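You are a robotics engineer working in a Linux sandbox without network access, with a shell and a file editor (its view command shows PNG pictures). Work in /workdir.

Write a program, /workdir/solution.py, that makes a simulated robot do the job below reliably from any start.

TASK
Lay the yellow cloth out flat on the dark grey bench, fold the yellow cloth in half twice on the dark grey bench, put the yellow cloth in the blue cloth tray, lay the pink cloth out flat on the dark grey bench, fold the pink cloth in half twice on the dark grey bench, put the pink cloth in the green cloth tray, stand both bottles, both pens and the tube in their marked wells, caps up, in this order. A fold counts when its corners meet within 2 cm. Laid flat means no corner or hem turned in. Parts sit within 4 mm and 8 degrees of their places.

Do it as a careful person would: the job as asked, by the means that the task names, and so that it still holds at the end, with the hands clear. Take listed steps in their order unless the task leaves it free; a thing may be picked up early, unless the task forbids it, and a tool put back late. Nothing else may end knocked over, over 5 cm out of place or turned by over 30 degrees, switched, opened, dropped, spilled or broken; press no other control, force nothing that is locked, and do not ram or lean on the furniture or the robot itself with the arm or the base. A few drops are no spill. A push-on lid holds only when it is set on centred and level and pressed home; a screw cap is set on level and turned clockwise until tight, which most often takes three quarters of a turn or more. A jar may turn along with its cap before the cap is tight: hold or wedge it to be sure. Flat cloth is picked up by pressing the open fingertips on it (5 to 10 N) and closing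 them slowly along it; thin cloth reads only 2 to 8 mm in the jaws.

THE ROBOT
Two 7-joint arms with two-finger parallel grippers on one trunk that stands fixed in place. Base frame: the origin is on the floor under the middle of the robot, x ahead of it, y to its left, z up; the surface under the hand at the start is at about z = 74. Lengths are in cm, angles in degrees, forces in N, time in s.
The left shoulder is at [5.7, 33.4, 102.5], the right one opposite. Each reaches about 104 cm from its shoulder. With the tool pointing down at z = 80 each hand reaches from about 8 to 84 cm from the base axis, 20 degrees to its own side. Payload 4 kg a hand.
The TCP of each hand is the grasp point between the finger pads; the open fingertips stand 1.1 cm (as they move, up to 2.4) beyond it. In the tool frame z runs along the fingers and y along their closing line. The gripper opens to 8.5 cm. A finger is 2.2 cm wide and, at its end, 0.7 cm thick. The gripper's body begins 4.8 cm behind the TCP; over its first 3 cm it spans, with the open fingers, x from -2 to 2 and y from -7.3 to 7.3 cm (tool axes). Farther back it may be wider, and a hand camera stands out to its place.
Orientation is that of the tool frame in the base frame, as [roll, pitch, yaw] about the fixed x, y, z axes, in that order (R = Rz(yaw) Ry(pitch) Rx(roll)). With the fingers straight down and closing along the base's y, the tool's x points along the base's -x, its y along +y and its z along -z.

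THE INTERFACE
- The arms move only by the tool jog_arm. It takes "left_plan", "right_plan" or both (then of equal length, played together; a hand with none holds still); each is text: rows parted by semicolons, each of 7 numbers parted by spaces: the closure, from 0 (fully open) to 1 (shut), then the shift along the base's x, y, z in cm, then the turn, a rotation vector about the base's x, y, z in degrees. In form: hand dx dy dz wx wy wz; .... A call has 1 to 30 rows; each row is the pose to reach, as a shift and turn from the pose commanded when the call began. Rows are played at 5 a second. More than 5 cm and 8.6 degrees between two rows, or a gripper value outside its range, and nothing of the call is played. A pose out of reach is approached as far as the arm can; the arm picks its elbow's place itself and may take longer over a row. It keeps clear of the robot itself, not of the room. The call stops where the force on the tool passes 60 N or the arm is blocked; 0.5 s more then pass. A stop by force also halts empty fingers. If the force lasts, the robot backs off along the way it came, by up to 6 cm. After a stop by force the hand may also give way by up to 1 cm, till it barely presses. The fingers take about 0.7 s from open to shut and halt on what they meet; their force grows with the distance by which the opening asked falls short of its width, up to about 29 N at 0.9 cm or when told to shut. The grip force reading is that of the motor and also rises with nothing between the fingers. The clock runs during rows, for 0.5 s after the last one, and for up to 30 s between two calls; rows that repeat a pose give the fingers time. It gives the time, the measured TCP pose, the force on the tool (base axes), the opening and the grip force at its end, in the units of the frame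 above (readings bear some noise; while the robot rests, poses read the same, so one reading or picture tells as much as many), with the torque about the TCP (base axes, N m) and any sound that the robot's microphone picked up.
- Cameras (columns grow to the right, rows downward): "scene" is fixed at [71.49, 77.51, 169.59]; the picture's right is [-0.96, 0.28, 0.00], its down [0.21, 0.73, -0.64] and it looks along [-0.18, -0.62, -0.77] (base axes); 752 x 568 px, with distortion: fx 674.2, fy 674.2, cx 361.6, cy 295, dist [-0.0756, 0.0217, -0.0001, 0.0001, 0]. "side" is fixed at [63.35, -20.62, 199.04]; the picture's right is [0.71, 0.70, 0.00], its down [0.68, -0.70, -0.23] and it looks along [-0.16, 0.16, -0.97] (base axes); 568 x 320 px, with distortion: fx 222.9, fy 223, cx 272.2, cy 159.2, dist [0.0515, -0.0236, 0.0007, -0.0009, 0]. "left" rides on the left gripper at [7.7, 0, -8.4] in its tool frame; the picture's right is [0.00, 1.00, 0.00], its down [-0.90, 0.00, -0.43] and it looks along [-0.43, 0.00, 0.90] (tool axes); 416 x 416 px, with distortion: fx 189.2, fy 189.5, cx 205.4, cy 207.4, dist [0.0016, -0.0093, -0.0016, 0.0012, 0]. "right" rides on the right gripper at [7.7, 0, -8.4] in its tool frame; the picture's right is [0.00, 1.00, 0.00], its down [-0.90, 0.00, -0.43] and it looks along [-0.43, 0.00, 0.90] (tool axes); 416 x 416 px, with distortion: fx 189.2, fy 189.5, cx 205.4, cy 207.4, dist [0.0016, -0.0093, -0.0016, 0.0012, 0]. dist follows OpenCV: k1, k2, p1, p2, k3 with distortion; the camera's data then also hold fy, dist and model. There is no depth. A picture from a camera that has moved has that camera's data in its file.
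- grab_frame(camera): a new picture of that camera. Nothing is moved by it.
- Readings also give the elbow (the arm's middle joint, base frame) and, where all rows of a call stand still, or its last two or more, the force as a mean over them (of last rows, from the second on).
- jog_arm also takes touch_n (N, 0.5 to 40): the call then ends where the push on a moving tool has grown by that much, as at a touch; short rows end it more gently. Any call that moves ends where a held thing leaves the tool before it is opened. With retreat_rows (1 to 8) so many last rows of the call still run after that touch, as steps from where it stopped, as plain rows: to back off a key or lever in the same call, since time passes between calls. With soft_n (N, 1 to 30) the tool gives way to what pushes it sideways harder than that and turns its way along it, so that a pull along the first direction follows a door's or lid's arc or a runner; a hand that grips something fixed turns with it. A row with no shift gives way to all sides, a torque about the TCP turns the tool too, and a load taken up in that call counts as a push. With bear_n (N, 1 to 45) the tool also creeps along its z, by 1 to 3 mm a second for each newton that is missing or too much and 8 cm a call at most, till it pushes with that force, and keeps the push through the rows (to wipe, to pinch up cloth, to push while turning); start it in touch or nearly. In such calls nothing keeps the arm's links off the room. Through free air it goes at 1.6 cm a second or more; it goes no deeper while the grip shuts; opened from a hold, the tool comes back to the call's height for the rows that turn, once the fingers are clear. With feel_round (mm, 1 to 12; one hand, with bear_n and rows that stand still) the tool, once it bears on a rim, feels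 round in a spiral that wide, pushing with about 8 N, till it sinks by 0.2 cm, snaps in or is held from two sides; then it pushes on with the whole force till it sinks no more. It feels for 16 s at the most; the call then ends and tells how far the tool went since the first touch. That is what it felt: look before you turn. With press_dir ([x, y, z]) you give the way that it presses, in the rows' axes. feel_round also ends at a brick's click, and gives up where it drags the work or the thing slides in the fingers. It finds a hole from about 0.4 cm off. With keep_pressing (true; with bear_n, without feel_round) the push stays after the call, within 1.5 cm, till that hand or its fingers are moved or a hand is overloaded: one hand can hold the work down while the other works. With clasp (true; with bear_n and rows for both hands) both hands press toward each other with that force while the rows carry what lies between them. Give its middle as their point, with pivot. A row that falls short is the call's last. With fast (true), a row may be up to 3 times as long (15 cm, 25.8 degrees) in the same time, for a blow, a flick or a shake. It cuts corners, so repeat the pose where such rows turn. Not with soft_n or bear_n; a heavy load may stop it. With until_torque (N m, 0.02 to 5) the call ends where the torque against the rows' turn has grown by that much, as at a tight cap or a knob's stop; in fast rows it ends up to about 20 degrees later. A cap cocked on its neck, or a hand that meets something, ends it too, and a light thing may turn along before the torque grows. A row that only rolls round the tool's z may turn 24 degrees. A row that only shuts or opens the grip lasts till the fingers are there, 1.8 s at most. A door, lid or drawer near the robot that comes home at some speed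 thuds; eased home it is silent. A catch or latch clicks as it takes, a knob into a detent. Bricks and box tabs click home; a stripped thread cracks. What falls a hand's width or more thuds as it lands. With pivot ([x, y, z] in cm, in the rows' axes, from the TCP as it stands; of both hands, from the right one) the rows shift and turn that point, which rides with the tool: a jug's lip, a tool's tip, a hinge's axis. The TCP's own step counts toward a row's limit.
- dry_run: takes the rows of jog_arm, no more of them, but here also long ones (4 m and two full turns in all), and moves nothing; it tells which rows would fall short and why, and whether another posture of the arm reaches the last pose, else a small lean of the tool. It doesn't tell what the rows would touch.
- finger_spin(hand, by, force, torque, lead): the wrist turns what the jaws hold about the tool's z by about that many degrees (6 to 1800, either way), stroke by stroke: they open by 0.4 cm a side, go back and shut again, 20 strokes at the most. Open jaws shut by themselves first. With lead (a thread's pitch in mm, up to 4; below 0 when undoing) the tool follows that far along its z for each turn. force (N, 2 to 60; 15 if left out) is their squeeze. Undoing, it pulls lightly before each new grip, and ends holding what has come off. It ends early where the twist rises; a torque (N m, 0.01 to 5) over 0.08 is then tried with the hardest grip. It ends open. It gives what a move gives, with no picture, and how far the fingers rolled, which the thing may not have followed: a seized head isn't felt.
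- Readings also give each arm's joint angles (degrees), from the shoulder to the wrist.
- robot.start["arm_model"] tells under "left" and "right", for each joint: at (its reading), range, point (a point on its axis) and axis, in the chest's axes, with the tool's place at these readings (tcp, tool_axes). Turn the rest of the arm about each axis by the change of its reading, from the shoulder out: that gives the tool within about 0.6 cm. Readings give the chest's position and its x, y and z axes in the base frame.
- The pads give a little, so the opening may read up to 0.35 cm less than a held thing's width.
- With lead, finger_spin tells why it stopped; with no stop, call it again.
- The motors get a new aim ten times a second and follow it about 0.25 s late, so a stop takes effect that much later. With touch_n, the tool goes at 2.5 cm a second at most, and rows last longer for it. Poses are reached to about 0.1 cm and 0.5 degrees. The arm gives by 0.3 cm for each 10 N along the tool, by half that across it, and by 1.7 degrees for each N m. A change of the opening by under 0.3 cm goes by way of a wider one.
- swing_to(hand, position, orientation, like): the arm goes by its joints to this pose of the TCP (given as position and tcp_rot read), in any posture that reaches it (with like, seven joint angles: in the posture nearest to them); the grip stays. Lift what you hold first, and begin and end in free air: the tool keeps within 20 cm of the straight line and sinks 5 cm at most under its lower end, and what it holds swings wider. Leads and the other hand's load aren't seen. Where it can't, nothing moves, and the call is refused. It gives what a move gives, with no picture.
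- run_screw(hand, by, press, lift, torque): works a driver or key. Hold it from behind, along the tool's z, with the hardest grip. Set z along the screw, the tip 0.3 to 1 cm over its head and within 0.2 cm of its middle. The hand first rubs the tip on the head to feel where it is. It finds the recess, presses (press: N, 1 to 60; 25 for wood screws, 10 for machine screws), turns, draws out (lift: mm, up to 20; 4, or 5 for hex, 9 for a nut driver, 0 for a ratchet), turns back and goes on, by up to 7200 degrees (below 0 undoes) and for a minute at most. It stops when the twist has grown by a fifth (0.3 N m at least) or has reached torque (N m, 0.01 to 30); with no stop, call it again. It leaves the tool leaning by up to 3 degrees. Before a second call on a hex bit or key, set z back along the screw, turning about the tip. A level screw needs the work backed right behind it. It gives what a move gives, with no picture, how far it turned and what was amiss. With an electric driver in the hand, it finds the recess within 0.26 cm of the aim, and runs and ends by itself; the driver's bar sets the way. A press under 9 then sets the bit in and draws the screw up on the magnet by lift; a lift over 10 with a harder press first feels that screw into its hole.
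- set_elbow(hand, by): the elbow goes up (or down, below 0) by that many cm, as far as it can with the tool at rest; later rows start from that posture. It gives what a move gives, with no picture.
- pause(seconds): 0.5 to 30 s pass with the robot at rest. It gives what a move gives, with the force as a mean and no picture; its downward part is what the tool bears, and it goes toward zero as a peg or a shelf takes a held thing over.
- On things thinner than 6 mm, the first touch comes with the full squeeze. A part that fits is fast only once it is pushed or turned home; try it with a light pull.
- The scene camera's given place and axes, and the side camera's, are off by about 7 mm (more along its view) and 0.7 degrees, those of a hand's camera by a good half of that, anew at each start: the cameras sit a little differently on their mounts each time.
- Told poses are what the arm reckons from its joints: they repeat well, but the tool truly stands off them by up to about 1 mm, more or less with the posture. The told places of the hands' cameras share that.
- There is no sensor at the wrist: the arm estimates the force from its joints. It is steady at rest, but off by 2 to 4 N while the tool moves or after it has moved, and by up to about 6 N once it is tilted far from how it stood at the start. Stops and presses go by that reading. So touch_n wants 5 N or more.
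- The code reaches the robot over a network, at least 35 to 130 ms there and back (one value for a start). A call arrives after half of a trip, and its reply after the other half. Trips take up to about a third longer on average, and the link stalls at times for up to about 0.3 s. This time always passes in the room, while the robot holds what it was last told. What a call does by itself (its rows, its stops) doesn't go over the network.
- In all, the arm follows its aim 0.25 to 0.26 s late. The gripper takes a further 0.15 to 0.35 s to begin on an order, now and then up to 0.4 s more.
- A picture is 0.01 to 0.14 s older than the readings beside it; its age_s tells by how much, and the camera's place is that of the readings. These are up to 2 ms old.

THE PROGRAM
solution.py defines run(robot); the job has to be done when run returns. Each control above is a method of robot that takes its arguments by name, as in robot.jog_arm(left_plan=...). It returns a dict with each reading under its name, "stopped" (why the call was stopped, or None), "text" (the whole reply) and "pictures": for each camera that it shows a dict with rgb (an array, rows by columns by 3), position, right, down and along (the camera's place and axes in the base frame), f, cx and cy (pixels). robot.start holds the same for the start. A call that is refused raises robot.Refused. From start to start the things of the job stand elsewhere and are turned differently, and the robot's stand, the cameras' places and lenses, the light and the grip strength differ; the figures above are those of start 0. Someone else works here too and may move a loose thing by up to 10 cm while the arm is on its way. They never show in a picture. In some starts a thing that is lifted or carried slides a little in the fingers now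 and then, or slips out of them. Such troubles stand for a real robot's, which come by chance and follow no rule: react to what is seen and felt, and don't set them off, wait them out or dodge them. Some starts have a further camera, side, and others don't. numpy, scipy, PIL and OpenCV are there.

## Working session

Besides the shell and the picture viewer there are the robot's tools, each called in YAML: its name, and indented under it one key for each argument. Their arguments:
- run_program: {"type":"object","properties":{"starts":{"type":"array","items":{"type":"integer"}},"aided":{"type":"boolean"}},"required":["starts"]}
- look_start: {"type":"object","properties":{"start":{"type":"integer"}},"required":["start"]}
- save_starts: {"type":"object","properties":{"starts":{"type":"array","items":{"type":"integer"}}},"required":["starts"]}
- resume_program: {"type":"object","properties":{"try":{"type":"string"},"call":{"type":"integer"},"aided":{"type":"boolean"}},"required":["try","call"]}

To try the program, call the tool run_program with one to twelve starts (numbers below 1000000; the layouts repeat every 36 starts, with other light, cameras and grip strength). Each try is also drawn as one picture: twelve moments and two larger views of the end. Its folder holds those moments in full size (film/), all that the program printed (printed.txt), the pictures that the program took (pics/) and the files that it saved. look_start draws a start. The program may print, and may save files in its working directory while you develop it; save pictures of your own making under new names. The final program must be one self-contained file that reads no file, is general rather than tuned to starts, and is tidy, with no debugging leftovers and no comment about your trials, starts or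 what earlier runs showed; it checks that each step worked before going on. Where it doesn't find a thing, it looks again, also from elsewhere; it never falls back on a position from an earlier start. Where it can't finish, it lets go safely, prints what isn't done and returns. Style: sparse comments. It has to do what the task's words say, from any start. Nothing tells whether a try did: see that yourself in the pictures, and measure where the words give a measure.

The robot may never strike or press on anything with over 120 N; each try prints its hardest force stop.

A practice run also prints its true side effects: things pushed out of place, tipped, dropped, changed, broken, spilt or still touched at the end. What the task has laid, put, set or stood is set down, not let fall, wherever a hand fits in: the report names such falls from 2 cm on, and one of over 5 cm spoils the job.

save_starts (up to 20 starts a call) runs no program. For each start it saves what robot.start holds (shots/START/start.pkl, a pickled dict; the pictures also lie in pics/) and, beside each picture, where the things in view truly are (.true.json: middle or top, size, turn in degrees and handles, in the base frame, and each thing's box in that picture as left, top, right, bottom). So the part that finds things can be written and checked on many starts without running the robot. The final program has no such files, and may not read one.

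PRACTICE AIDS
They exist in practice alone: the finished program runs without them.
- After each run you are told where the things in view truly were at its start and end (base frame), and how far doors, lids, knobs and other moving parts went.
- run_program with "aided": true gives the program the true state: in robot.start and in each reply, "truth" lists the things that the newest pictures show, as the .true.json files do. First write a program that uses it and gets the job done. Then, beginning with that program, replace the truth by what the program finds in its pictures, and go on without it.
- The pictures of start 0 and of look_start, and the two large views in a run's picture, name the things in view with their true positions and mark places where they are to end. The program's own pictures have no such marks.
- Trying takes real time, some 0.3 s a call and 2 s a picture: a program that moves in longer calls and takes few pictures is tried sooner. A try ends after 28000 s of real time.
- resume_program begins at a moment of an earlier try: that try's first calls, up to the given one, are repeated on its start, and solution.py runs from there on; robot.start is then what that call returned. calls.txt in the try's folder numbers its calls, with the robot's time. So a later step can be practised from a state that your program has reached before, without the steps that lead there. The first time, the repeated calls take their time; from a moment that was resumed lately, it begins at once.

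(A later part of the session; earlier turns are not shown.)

```bash
cd /workdir && sed -n 270,400p src/40_cloth.py
```

```text
        best = math.inf, None
        for (end, way), lean in itertools.product(choices, (28, 21, 14, 7, 0)):
            cost = (28 - lean) / 7 + abs(end[0] - 7 * way[0] - goal_x) / 12
            swept = np.array([(*(end + d * way + part * offsets["left"]), BENCH + 1, 0.5) for d in range(-26, 3, 2)
                              for part in np.linspace(-1, 1, 13) * (1 + 2 / norm(offsets["left"]))])
            cost += 10 * max(0, 0.5 - gap(swept, self.obstacles)) + 3 * max(0, self.near_edge + 1 - swept[:, 0].min())
            cost += 0.5 * max(0, 7 - gap(swept[:13] + [0, 0, 5, 0], self.obstacles))
            if cost < best[0]:
                ways = {h: [by_tip(q.but(lean=q.lean - lean * way, grip=1.0), end + offsets[h] + d * way, z) for d, z in LANDING]
                        for h, q in poses.items()}
                cost += max(0, 3 - min(clearances({h: ways[h][i] for h in HANDS})[1] for i in (0, -1)))
                if cost < best[0] and all(in_reach(h, q) and gap(q.spheres(), self.obstacles) > 0.5 for h in HANDS for q in ways[h]):
                    best = cost, (ways, way, lean)
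                    self.chosen = cost, end, way, lean  #D
        if not best[1]:
            raise Trouble("there is no room for a fold")
        log("RUNWAY", *self.chosen)  #D
        return best[1]

    # ---- moves

    def holds(self, hand):
        return self.rig.grip[hand] > 0.9 and self.rig.width(hand) > 0.09

    def hover(self, plan):
        self.rig.travel({h: reaching(h, q.but(p=at(q.p, HIGH))) for h, q in plan.items()})

    def tighten(self, hands):
        weak = [h for h in hands if self.holds(h) and self.rig.now[h + "_grip_force"] < 14]
        if weak:
            self.rig.play({h: [self.rig.pose(h).but(grip=g) for g in (0.948, 1.0, 1.0)] for h in weak})

    def shut(self, hands, rows, **options):
        rig = self.rig
        rig.play({h: [rig.pose(h).but(grip=g) for g in (*np.linspace(rig.grip[h], 0.985, rows + 1)[1:], 0.948, 1.0)] for h in hands}, **options)
        self.tighten(hands)

    def press(self, hands, **options):
        self.rig.play({h: [self.rig.pose(h)] * 6 for h in hands}, **PRESS, **options)

    def pinch(self, plan, doubled=False):
        """Presses the open fingertips on flat cloth and draws them shut; two layers are let free before the last of it."""
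        rig = self.rig
        rig.move({h: [q.shifted([0, 0, 4]), q.shifted([0, 0, 0.8])] for h, q in plan.items()})
        self.press(plan)
        if doubled:
            rig.play({h: [rig.pose(h).but(grip=closure(w)) for w in (*np.linspace(DOUBLED, 1.3, 11)[1:], 1.3)] for h in plan}, **PRESS)
            rig.play({h: [rig.pose(h).shifted([0, 0, 0.4])] * 2 for h in plan})
            self.shut(plan, 3)
        else:
            self.shut(plan, 8, **PRESS)

    def pluck(self, plan, heights):
        """Takes only the topmost folds, so that no pile is crushed; goes deeper while the fingers stay empty."""
        rig = self.rig
        for height in heights:
            rig.move({h: [rig.pose(h).but(grip=q.grip), q.shifted([0, 0, 6]), q.shifted([0, 0, height])] for h, q in plan.items()})
            self.shut(plan, 4)
            rig.move({h: rig.pose(h).shifted([0, 0, 3.5]) for h in plan}, step=2)
            plan = {h: q for h, q in plan.items() if not self.holds(h)}
            if not plan:
                return
        rig.play({h: [rig.pose(h).but(grip=q.grip)] * 2 for h, q in plan.items()})
        self.pinch(plan)

    def take(self, patch, plan, spots, doubled=False):
        """Grips the spots; tells whether each hand got hold of cloth."""
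        rig = self.rig
        flat = {h: q for h, q in plan.items() if spots[h].flat}
        if flat:
            self.pinch(flat, doubled)
            missed = {h: q.but(grip=min(q.grip, closure(NARROW + 0.7))) for h, q in flat.items() if not self.holds(h)}
            if missed and not doubled:
                rig.move({h: [rig.pose(h).shifted([0, 0, 2.5]), q.shifted([0, 0, 3])] for h, q in missed.items()}, hold=2)
                self.pinch(missed)
        if len(flat) < len(plan) and all(self.holds(h) for h in flat):
            self.pluck({h: q for h, q in plan.items() if h not in flat}, (3.0, 1.9, 0.9)[patch.area > 290:])
        return all(self.holds(h) for h in plan)

    def carry(self, ways, step=3.0, **options):
        """Moves hands that hold the cloth; tells whether they all still do."""
        stopped = self.rig.move({h: [reaching(h, q) for q in way] for h, way in ways.items()}, step=step, **options)
        return not stopped and all(self.holds(h) for h in ways)

    def rise(self, hands):
        poses = {h: self.rig.pose(h) for h in hands}
        self.rig.withdraw({h: reaching(h, q.but(p=at(q.p, max(HIGH, q.p[2])))) for h, q in poses.items()}, step=4)

    def let_go(self, hands):
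        """Lays down what the hands hold, along a slope toward the middle of the free space; opens them and rises."""
        rig = self.rig
        held = [rig.pose(h).p for h in hands if self.holds(h)]
        if held and held[0][2] > BENCH + 8:
            drop = held[0][2] - BENCH - 6.5
            slope = [np.sign(self.centre[0] - held[0][0]) * min(drop, 24), 0, -drop]
            rig.move({h: reaching(h, rig.pose(h).shifted(slope)) for h in hands}, step=3)
        rig.play({h: [rig.pose(h).but(grip=closure(3))] * 3 for h in hands})
        self.rise(hands)

    def free_hands(self):
        holding = [h for h in HANDS if self.holds(h)]
        if holding:
            self.let_go(holding)
        self.rise(HANDS)

    def unsnag(self, hand):
        """Lays down a cloth that hangs on a finger, and holds it there with the other hand while this one is drawn off."""
        rig, other, side = self.rig, OTHER[hand], np.array([0, SIDE[hand]])
        log("UNSNAG", hand)  #D
        down = {h: reaching(h, by_tip(pose(np.zeros(3), 180 * SIDE[h], (0, -16 * SIDE[h]), float(h == other)), self.centre + d * side, 1.5))
                for h, d in ((hand, 12), (other, -3))}
        rig.travel({other: resting(other), hand: reaching(hand, down[hand].shifted(at(-20 * side, 27)))})
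        rig.move({hand: down[hand]}, step=3)
        self.hover({other: down[other]})
        rig.move({other: down[other]}, step=3)
        self.press([other], keep_pressing=True)
        rig.withdraw({hand: reaching(hand, down[hand].shifted(at(4 * side, 28)))})
        self.rise([other])
        self.folds = 0

    def spread(self, way, span):
        """Sets the fingertips down and opens them along the cloth, which draws the pinched ridge flat."""
        def opened(q, width):
            return q.but(p=q.p + at(width / 2 * way, tip_length(width) - tip_length(0) - 0.25), grip=closure(width))

        self.press(HANDS)
        widths = [*np.linspace(0, span, 9)[1:], span, span]
        self.rig.play({h: [opened(self.rig.pose(h), width) for width in widths] for h in HANDS})

    def draw(self, way):
        """Takes the open hands on to the hem and draws the cloth along by it, which pulls out the last pleat."""
```

```bash
cd /workdir && cat src/80_job.py; cat dev/cfg.py; cat dev/build.py; ls dev
```

```text
# ---------------------------------------------------------------- the job

TRAYS = {"yellow": "blue", "pink": "green"}
ROUNDS = 60
ROUNDS = 30  #D


def survey(rig):
    """Pictures of the whole bench from both hands."""
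    views = []
    for x, y, yaw, lean in ((42, 14, 60, 0), (57, 22, 160, 20), (44, 36, 235, 0)):
        rig.travel({h: reaching(h, pose([x, y * SIDE[h], BENCH + 32], yaw * SIDE[h], (lean, 0))) for h in HANDS})
        views += [rig.look(h) for h in HANDS]
    return views


def free_place(item, others, edge, box):
    """The nearest place for the thing's foot beyond the edge and clear of the others, within a box known to be bench."""
    best = math.inf, None
    for xy in itertools.product(*(np.arange(low + 2, high - 2, 1.5) for low, high in zip(*box))):
        moved = item._replace(foot=item.foot + at(xy - item.middle[:2], 0))
        spheres = moved.spheres()
        if spheres[:, 1].min() > edge + 1 and spheres[:, 1].max() < box[1][1]:
            cost = 0.1 * norm(moved.foot - item.foot) + max(0, 5 - gap(spheres, others)) ** 2 + 0.2 * max(0, 34 - xy[0], xy[0] - 66)
            best = min(best, (cost, moved.foot), key=lambda place: place[0])
    return best[1]


class Job:
    def __init__(self, rig):
        self.rig = rig
        self.kit, self.cloths = Kit(rig), Cloths(rig)
        self.trays, self.heaps = {}, {}
        self.to_fold, self.surveys = list(TRAYS), 0

    def prepare(self):
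        rig = self.rig
        views = [View(rig.robot.start["pictures"][h], h, rig.mount[h]) for h in HANDS if h in rig.robot.start["pictures"]]
        views += survey(rig)
        for h in HANDS:
            own = [v for v in views if v.hand == h]
            rig.mount[h], rig.grey[h] = calibrate(own), np.median([v.grey for v in own], axis=0)
        pickle.dump([(v.hand, v.picture) for v in views], open("views.pkl", "wb"))  #D
        self.arrange(views)

    def arrange(self, views):
        """Finds everything and frees a part of the bench beside the trays."""
        cloths = self.cloths
        self.surveys += 1
        for colour in TRAYS.values():
            tray = find_tray(views, colour)
            self.trays[colour] = self.look_at_tray(colour, np.array([52.0, -34.0]))[0] if tray is None else tray
        rims = np.concatenate(list(self.trays.values()))
        cloths.near_edge = cloths.near_edge or rims[:, 0].min() - 3.5
        cloths.centre = np.array([max(46, cloths.near_edge + 21), rims[:, 1].max() + 17.5])
        log("zone", cloths.centre, cloths.near_edge)  #D
        self.heaps = {colour: find_patch(views, colour, BENCH + 1) or cloths.observe(colour, level=BENCH + 1) for colour in self.to_fold}
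        self.kit.locate_all(views)
        self.clear_kit()
        self.note_obstacles()
        for colour in self.to_fold[1:]:
            self.park(colour)
            self.note_obstacles(self.heaps[colour])

    def look_at_tray(self, colour, around):
        for shift in [(0, 0), (10, 0), (-10, 0), (0, -12), (20, -8), (-18, 8)]:
            self.rig.travel({"right": overlooking("right", around + shift - [4, 0], 27, -180)})
            view = self.rig.look("right")
            tray = find_tray([view], colour)
            if tray is not None:
                return tray, view
        raise Trouble(f"the {colour} tray was not found")

    def note_obstacles(self, parked=None):
        """The kit, the trays' rims, the row of boxes beyond the trays and a cloth that waits its turn."""
        rims = np.concatenate([np.linspace(tray, np.roll(tray, 1, 0), 14).reshape(-1, 2) for tray in self.trays.values()])
        boxes = [(x, self.trays["green"][:, 1].max() - 1, BENCH + 3, 3) for x in self.cloths.near_edge + np.arange(59, 75, 3)]
        cloth = [(*xy, BENCH + 1.5, 1) for xy in parked.rim[::8]] if parked else []
        self.cloths.rims = rims
        self.cloths.obstacles = np.concatenate([self.kit.obstacles(), [(*xy, BENCH + 1.7, 0.8) for xy in rims], boxes + cloth])

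    def clear_kit(self):
        """Moves the bottles and pens that are in the cloths' way farther left."""
        kit = self.kit
        cloth = np.array([(*xy, BENCH + 2, 0.5) for heap in self.heaps.values() for xy in heap.rim[::6]])
        known = np.concatenate([kit.obstacles()[:, :2], cloth[:, :2], *self.trays.values()])
        for kind in sorted(KIT, key=lambda kind: not kit.items[kind].standing):
            item = kit.items[kind]
            edge = self.cloths.centre[1] + 21.5
            if item.spheres()[:, 1].min() < edge:
                foot = free_place(item, np.concatenate([kit.obstacles(but=kind), cloth]), edge, (known.min(0), known.max(0)))
                log("ASIDE", kind.name, item.foot, foot)  #D
                if foot is not None:
                    kit.move_aside(kind, foot)

    def park(self, colour):
        """Takes a cloth to the far side of the bench, out of the other's way."""
        cloths, centre = self.cloths, self.cloths.centre
        room = min([8, *(y - centre[1] - 9 for x, y in self.heaps[self.to_fold[0]].rim if x > centre[0] + 22)])
        around = self.heaps[colour].middle
        for attempt in range(6):
            self.heaps[colour] = patch = cloths.observe(colour, around, BENCH + 1)
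            log("PARK", patch.rim[:, 0].min() - centre[0])  #D
            if patch.rim[:, 0].min() > centre[0] + 23.5 - max(0, attempt - 1):
                return
            around = centre + [33, -4]
            places = cloths.inner_places(patch)
            cloths.trail("left" if centre[1] > -4 else "right", patch, places, centre + [33, max(room, -4)], centre + [33, -8])
        raise Trouble(f"the {colour} cloth could not be moved aside")

    def see(self, colour, around, level):
        """The cloth's outline; if something has been moved into the free space, that is cleared first."""
        patch = self.cloths.observe(colour, around, level)
        if self.surveys < 4 and self.cloths.crowded(patch):
            self.arrange(survey(self.rig))
            patch = self.cloths.observe(colour, patch.middle, level)
        return patch

    def stow(self, patch):
        """Puts the folded cloth in its tray; tells whether it lies there, still folded."""
        colour = TRAYS[patch.colour]
        self.trays[colour] = self.look_at_tray(colour, self.trays[colour].mean(0))[0]
        self.note_obstacles()
        if not self.cloths.put_in(patch, self.trays[colour]):
            self.cloths.fetch(patch)
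            return False
        self.trays[colour], view = self.look_at_tray(colour, self.trays[colour].mean(0))
        seen = find_patch([view], patch.colour, BENCH + 1.2)
        if seen: self.cloths.report(seen, patch.colour)  #D
        if not seen:
            return False
        margin = min(cv2.pointPolygonTest(self.trays[colour].astype(np.float32), tuple(xy), True) for xy in seen.rim)
        log("STOWED", self.trays[colour].mean(0), seen.middle, "margin", margin)  #D
        return margin > 0.2 and seen.spans(HALF, HALF, 1.6, 1.2, 2.0)

    def flatten_or_fold(self, patch, tries):
        """The next move for a cloth that is not folded: a corner is turned out, it is laid anew or, if flat, folded."""
        cloths = self.cloths
        ease = 0.05 * np.clip(tries["nearly flat"] - 2, 0, 6)
        flat = patch.spans(CLOTH, CLOTH, 1.0 + ease, 0.7 + ease, 3.3)
        nearly = patch.spans(CLOTH, CLOTH, 1.5, 1.2, 3.3) or patch.spans(CLOTH, CLOTH, 1.0, 2.7, 4.2)
        tries["nearly flat"] += nearly
        ear = (flat or nearly and patch.partings[1] > 0.95) and cloths.find_ear(patch)
        if ear:
            tries["corners"] += 1
            if tries["corners"] % 3 == 0:
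                cloths.smooth(patch, flip=ear.size > 1.1)
            elif not cloths.turn_out(ear):
                cloths.smooth(patch, flip=True)
        elif flat:
            tries["corners"] = tries["second folds"] = 0
            cloths.fold(patch, True, 46)
        else:
            cloths.smooth(patch)

    def put_away(self, colour):
        """Flat, folded twice and in its tray; begins anew where a step leaves the cloth untidy."""
        cloths, around, tries = self.cloths, self.heaps[colour].middle, Counter()
        cloths.led, cloths.best, cloths.folds = np.zeros(2), 0, 0
        for _ in range(ROUNDS):
            patch, around = self.see(colour, around, BENCH + (0.2, 0.4, 0.8)[cloths.folds]), None
            try:
                if not cloths.folds:
                    self.flatten_or_fold(patch, tries)
                elif cloths.folds == 2 and patch.spans(HALF, HALF, 1.0, 0.6, 1.1) and patch.unevenness < 0.11:
                    if self.stow(patch):
                        return self.to_fold.remove(colour)
                    around = patch.middle
                elif cloths.folds == 1 and patch.spans(CLOTH, HALF, 1.2, 0.9, 2.0) and patch.unevenness < (0.13, 0.06, 0)[tries["second folds"]]:
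                    tries["second folds"] += 1
                    cloths.fold(patch, False, self.trays[TRAYS[colour]][:, 0].mean())
                else:
                    tries["nearly flat"] = 0
                    cloths.fetch(patch)
            except (Trouble, self.rig.robot.Refused) as trouble:
                print(f"Trying again: {trouble}.")
                cloths.free_hands()
        raise Trouble(f"the {colour} cloth would not lie flat and fold neatly into its tray")

    def stand(self, kind):
        self.rig.travel({"right": resting("right")})
        self.kit.stand(kind)

    def clear_hands(self):
        if self.kit.taken:
            self.kit.set_down(*self.kit.taken)
        self.cloths.free_hands()
        self.rig.travel({h: resting(h) for h in HANDS})


def run(robot):
    job = Job(Rig(robot))
    steps = [("freeing the bench", job.prepare)]
    steps += [(f"the {colour} cloth", partial(job.put_away, colour)) for colour in TRAYS]
    steps += [(f"the {kind.name}", partial(job.stand, kind)) for kind in KIT]
    try:
        while steps:
            steps[0][1]()
            log("DONE", steps[0][0])  #D
            steps.pop(0)
    except TimeUp: return print("TIME UP", [name for name, _ in steps][:1])  #D
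    except (Trouble, robot.Refused) as trouble:
        print(f"Stopped: {trouble}. Not done: {', '.join(name for name, _ in steps)}.")
    try:
        job.clear_hands()
    except (Trouble, robot.Refused) as trouble:
        print(f"The hands could not be cleared: {trouble}.")
# cfg.py RUNDIR -> dev/cur.py with that run's mounts, zone and obstacles source
import sys,re
out={}
for run in sys.argv[1:]:
    L=open(f'/workdir/runs/{run}/log.txt').read().splitlines()
    m=[eval(l[6:l.index(']')+1]) for l in L if l.startswith('mount')][:2]
    z=[l for l in L if l.startswith('zone')][0]
    clocks=[float(re.search(r't=([\d.]+)',l)[1]) for l in L if l.startswith('#')]
    out[run]=(m,eval(z[5:z.index(']')+1]),float(z.split()[-1]),clocks)
open('/workdir/dev/cur.py','w').write('RUNS=%r\n'%out+'''
def resume(robot, colour="yellow"):
    t = robot.start["clock"]
    name = min(RUNS, key=lambda r: min(abs(c - t) for c in RUNS[r][3]) + (0 if not ONLY or r in ONLY else 9))
    mounts, zone, edge, _ = RUNS[name]
    job = Job(Rig(robot)); rig, c = job.rig, job.cloths
    rig.mount = dict(zip(HANDS, map(np.array, mounts)))
    c.centre, c.near_edge, c.colour = np.array(zone), edge, colour
    y = zone[1] - 17.5
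    for k, x in (("green", edge + 3.5), ("blue", edge + 26)):
        job.trays[k] = np.array([[x, y], [x + 19.5, y], [x + 19.5, y - 19.5], [x, y - 19.5]])
    job.kit.obstacles = lambda: np.zeros((0, 4))
    job.note_obstacles()
    print("resumed", name)
    return job, rig, c
ONLY = ()
''')
import sys,glob,re
# build.py [final] [extra files...] -> solution.py
args=sys.argv[1:]
final='final' in args
extra=[a for a in args if a!='final']
txt=''.join(open(f).read() for f in sorted(glob.glob('/workdir/src/*.py')))
for f in extra: txt+='\n'+open(f).read()
if final:
    txt=''.join(l for l in txt.splitlines(True) if not l.rstrip().endswith('#D'))
    txt=re.sub(r'\n{4,}','\n\n\n',txt).rstrip()+'\n'
compile(txt,'solution.py','exec')
open('/workdir/solution.py','w').write(txt)
arm1.py
base.py
build.py
cfg.py
col.py
cu.py
cur.py
curl.py
cz.py
e1.py
e10.py
e11.py
e12.py
e13.py
e14.py
e15.py
e16.py
e17.py
e2.py
e3.py
e4.py
e5.py
e6.py
e7.py
e8.py
e9.py
ear2.py
ears.py
ed.py
f2.py
f3.py
f4.py
f5.py
f6.py
f7.py
foldpics.py
fp2.py
h1.py
h2.py
kits.py
last.py
lay.py
layouts.py
laypics.py
laystat.py
lib.py
mock.py
mont.py
o.sh
orth.py
ov.py
r2.py
reach.py
rounds.py
seq.py
sol_054.py
spyf.py
src_050
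src_053
src_054
src_056
st.py
stat.py
sv.py
sv2.py
sv3.py
t1.py
t10.py
t11.py
t12.py
t13.py
t14.py
t15.py
t16.py
t17.py
t18.py
t19.py
t2.py
t20.py
t21.py
t3.py
t4.py
t5.py
t6.py
t7.py
t8.py
t9.py
trays.py
vw.py
w1.py
x1.py
x2.py
x3.py
x4.py
x5.py
x5t.py
x6.py
x7.py
x8.py
x9.py
xb.py
```

```bash
cd /workdir && grep -n "" runs/056_start88/log.txt | awk -F: '{print}' | sed -n '/#92 /,/#116 /p' | cut -c1-260; cat dev/x8.py | head -60; cat dev/f3.py
```

```text
129:#92 jog_ 7s t=228.0 l 46.8 4.7 90.5 y91 l0,0 F0,0,1 w0.24/36 r 46.9 -19.1 90.6 y-90 l-0,-0 F-0,0,1 w0.24/36   
130:RUNWAY 0.93 [52.0, -5.65] [1.0, 0.0] 28
131:#93 jog_ 8s t=231.2 l 28.2 6.3 91.3 y91 l-28,-0 F2,2,1 w0.24/36 r 28.2 -17.4 91.3 y-89 l-28,-0 F-2,0,0 w0.24/36   
132:#94 grab 2s t=231.2 scene  
133:SPY hanging 90.7 [[26.7, 8.6, 77.1], [24.9, 8.4, 77.9], [24.1, -19.3, 78.3], [26.8, -18.8, 77.0]]
134:#95 jog_ 14s t=235.7 l 53.2 6.1 77.2 y91 l-28,-1 F2,1,1 w0.24/36 r 53.2 -17.5 77.0 y-89 l-28,-0 F-2,1,-0 w0.24/36   
135:#96 jog_ 4s t=237.1 l 52.3 6.1 78.0 y91 l-28,-1 F2,2,-0 w3.04/0 r 52.3 -17.5 77.8 y-89 l-28,-0 F-2,0,-1 w3.04/0   
136:#97 jog_ 4s t=239.6 l 54.2 6.2 86.4 y91 l0,-0 F1,-1,-0 w3.04/0 r 54.1 -17.4 86.4 y-89 l0,-0 F-1,2,-2 w3.04/0   
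137:#98 jog_ 1s t=241.3 l 45.9 5.8 107.0 y91 l0,-0 F1,0,-0 w8.52/0 r 46.0 -19.2 107.0 y-89 l-0,0 F-2,1,0 w8.52/0   
138:#99 grab 1s t=241.3 left  
139:#100 grab 1s t=241.3 right  
140:SEEN yellow area 383 notch 0.35 [13.6, 27.9, 13.6, 27.5] dent 0.24 une 0.04 whole  TRUE 0.52 75.8 [0.8, 27.5, 1.9, 27.6] at [[40.2, 8.6, 74.1], [40.1, 8.2, 74.8], [40.8, -19.3, 75.8], [40.0, -19.0, 74.1]]
141:FOLD False variant 1 [([41.6, -5.6, 76.4], 179, [16.0, -0.0]), ([52.4, -5.7, 76.4], -181, [-16.0, 0.0])]
142:#101 jog_ 3s t=245.8 l 41.6 -5.6 87.0 y179 l16,-0 F1,-2,-0 w5.20/0 r 52.4 -5.7 87.0 y-181 l-16,0 F-2,-0,1 w5.24/0   
143:#102 grab 1s t=245.8 left  
144:#103 grab 1s t=245.8 right  
145:UNMOVED 0.0
146:MIDDLE left -14.1 14.25 pleat 0.0
147:MIDDLE right -14.45 14.0 pleat 0.0
148:#104 jog_ 2s t=247.9 l 41.5 -5.4 77.3 y179 l16,-0 F0,-0,-0 w5.20/0 r 52.5 -5.6 77.3 y-181 l-16,1 F-2,0,0 w5.24/0   
149:#105 jog_ 4s t=249.7 l 41.5 -5.5 76.5 y179 l16,-0 F-0,1,8 w5.24/2 r 52.5 -5.5 76.3 y-181 l-16,1 F-3,0,10 w5.29/2  {'bear_n': 8, 'press_dir': [0, 0, -1]} 
150:#106 jog_ 16s t=254.8 l 41.7 -5.5 76.8 y179 l16,-0 F1,1,8 w1.21/2 r 52.6 -5.4 76.8 y-181 l-16,1 F-2,2,8 w1.21/1  {'bear_n': 8, 'press_dir': [0, 0, -1]} 
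151:#107 jog_ 3s t=255.8 l 41.7 -5.5 76.9 y179 l16,-0 F1,-0,2 w1.16/1 r 52.6 -5.6 76.8 y-181 l-16,0 F-2,2,2 w1.16/1   
152:#108 jog_ 22s t=263.6 l 41.5 -5.5 76.8 y179 l16,-1 F1,-1,2 w0.24/36 r 52.5 -5.6 76.7 y-181 l-16,0 F-1,2,2 w0.15/36   
153:UNDO 0.24 0.15
154:#109 jog_ 8s t=265.4 l 41.6 -5.5 76.8 y179 l16,-1 F0,-0,8 w0.24/36 r 52.5 -5.6 76.7 y-181 l-16,0 F-4,0,8 w0.15/35  {'bear_n': 8, 'press_dir': [0, 0, -1]} 
155:#110 jog_ 12s t=269.4 l 41.6 -5.6 76.2 y179 l16,-1 F-0,-1,9 w5.36/2 r 52.6 -5.6 76.2 y-181 l-16,0 F-1,-0,7 w5.32/1   
156:#111 jog_ 3s t=271.1 l 41.5 -5.4 86.5 y179 l16,-1 F2,-2,0 w5.20/0 r 52.5 -5.6 86.5 y-181 l-16,0 F-0,1,-1 w5.20/0   
157:#112 jog_ 2s t=273.7 l 46.0 5.8 107.0 y179 l-0,0 F1,0,-1 w8.48/0 r 46.0 -19.1 106.9 y-181 l-0,-0 F0,0,-2 w8.52/0   
158:#113 grab 1s t=273.7 left  
159:#114 grab 1s t=273.7 right  
160:SEEN yellow area 373 notch 2.23 [28.2, 13.5, 26.4, 13.7] dent 0.42 une 0.1 whole  TRUE 0.5 75.8 [0.9, 25.2, 3.9, 27.7] at [[39.5, 7.4, 74.1], [40.0, 8.0, 74.6], [39.9, -17.2, 75.6], [41.9, -20.2, 74.1]]
161:ELBOW left [35.0, 24.2, 1.5, 71.2, -0.5, 85.0, -32.8] [20.41, 23.5, 140.9]
162:#115 swin 2s t=276.9 l 46.0 5.9 107.0 y179 l-0,0 F0,1,0 w8.48/0  {'hand': 'left', 'position': [46.0, 5.84, 106.97], 'orientation': [-179.6999999999988, 0.2000000000008018, -0.9000000000000077], 'like': [-10, 22, -45, 85, 15, 80, -33.099476399496524]} 
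163:JOINTS left [8.1, 31.0, -47.1, 70.0, 22.2, 88.3, -51.0] [27.18, 30.71, 138.8]
164:ELBOW right [22.2, 15.6, 4.3, 83.8, -1.2, 80.8, -18.6] [16.68, -29.2, 143.0]
165:#116 swin 2s t=279.8 r 46.0 -19.1 106.9 y-181 l0,-0 F-2,0,-2 w8.52/0  {'hand': 'right', 'position': [45.97, -19.1, 106.89], 'orientation': [179.89999999999827, 0.10000000000173673, -0.8000000000000266], 'like': [-10, 22, -45, 85, 15, 80, -34.7999127334931]
CASES = [(0, 4, 4.7, 0.0, 0.4), (0, 10, 4.7, -0.4, 0.0), (0, 7, 4.7, 0.4, -0.4), (1, 4, 4.3, 0.0, 0.4), (1, 10, 4.3, -0.4, 0.0), (1, 7, 4.3, 0.4, -0.4)]
def run(robot):
    rig, c = setup(robot, *S30)
    def corners():
        rig.call("grab_frame", camera="right")
        return np.array(rig.thing("yellow cloth")["own_corners"])[:, :2]
    k = corners()
    print(k.tolist())
    order = {0: {"left": np.argsort(-k[:, 1])[:2], "right": np.argsort(k[:, 1])[:2]}, 1: {"left": np.argsort(k[:, 0])[:2], "right": np.argsort(-k[:, 0])[:2]}}
    for axis, row, W, dl, dr in CASES:
        plan, info = {}, {}
        for h, d in zip(HANDS, (dl, dr)):
            a, b = sorted(order[axis][h], key=lambda i: k[i, axis])
            u = unit(k[b] - k[a])
            n = across(u) * np.sign(across(u) @ (k.mean(0) - k[a]))
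            xy = (k[a] + row * 1.964 * u if row < 7 else k[b] - (14 - row) * 1.964 * u if row > 7 else (k[a] + k[b]) / 2) + d * u + 1.8 * n
            yaw = wrap(bearing(u) - 90, 90 * SIDE[h] if axis == 0 else (0 if h == "left" else -180), 180)
            plan[h], info[h] = touching(xy, yaw, (0, 0), W), (a, b, u, d)
        rig.travel({h: q.shifted([0, 0, 5]) for h, q in plan.items()})
        if W < 7:
            gather(c, plan, W, 8)
        else:
            gather2(c, plan, W)
        k2 = corners()
        for h, (a, b, u, d) in info.items():
            p = rig.pose(h).p[:2]
            print("axis", axis, "row", row, "W", W, h[0], "off", d, "len %.1f" % norm(k[a] - k[b]), "links %.2f %.2f" % ((p - k2[a]) @ u / 1.964 - row, (k2[b] - p) @ u / 1.964 - (14 - row)), "w %.2f" % rig.width(h))
        rig.play({h: [rig.pose(h)] * 4 for h in plan}, **PRESS)
        rig.play({h: [rig.pose(h).but(p=rig.pose(h).p + [0, 0, tip_length(w) - tip_length(0) - 0.25], grip=closure(w)) for w in [*np.linspace(0, W + 0.6, 7)[1:], W + 0.6]] for h in plan})
        for _ in range(3):
            if not rig.move({h: rig.pose(h).but(p=at(rig.pose(h).p, BENCH + 7)) for h in plan}): break
        k = corners()
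import sys,re,glob,ast,numpy as np
np.set_printoptions(precision=1,suppress=True,linewidth=220)
for d in sorted(glob.glob(f'runs/{sys.argv[1]}_start*')):
    L=open(d+'/log.txt').read().split('\n')
    for i,l in enumerate(L):
        if l.startswith('FOLD False'):
            n=[x for x in L[:i] if x.startswith('#')][-1].split()[0]
            prev=[x for x in L[:i] if x.startswith('SEEN')][-1]
            c0=np.array(ast.literal_eval(prev.split(' at ')[1]))
            print(d[5:],n,l[:200]); print('   before',c0.ravel())
            for x in L[i+1:]:
                if x.startswith('SPY') and '[[' in x:
                    c=np.array(ast.literal_eval(x[x.index('[['):])); print('   %-7s'%x.split()[1],(c-[c[:,0].mean(),c[:,1].max(),74]).ravel(), c[:,:2].mean(0))
                if x.startswith('SEEN'):
                    c=np.array(ast.literal_eval(x.split(' at ')[1])); print('   seen   ',(c-[c[:,0].mean(),c[:,1].max(),74]).ravel(), c[:,:2].mean(0), x.split(' TRUE')[0][5:]); break
```

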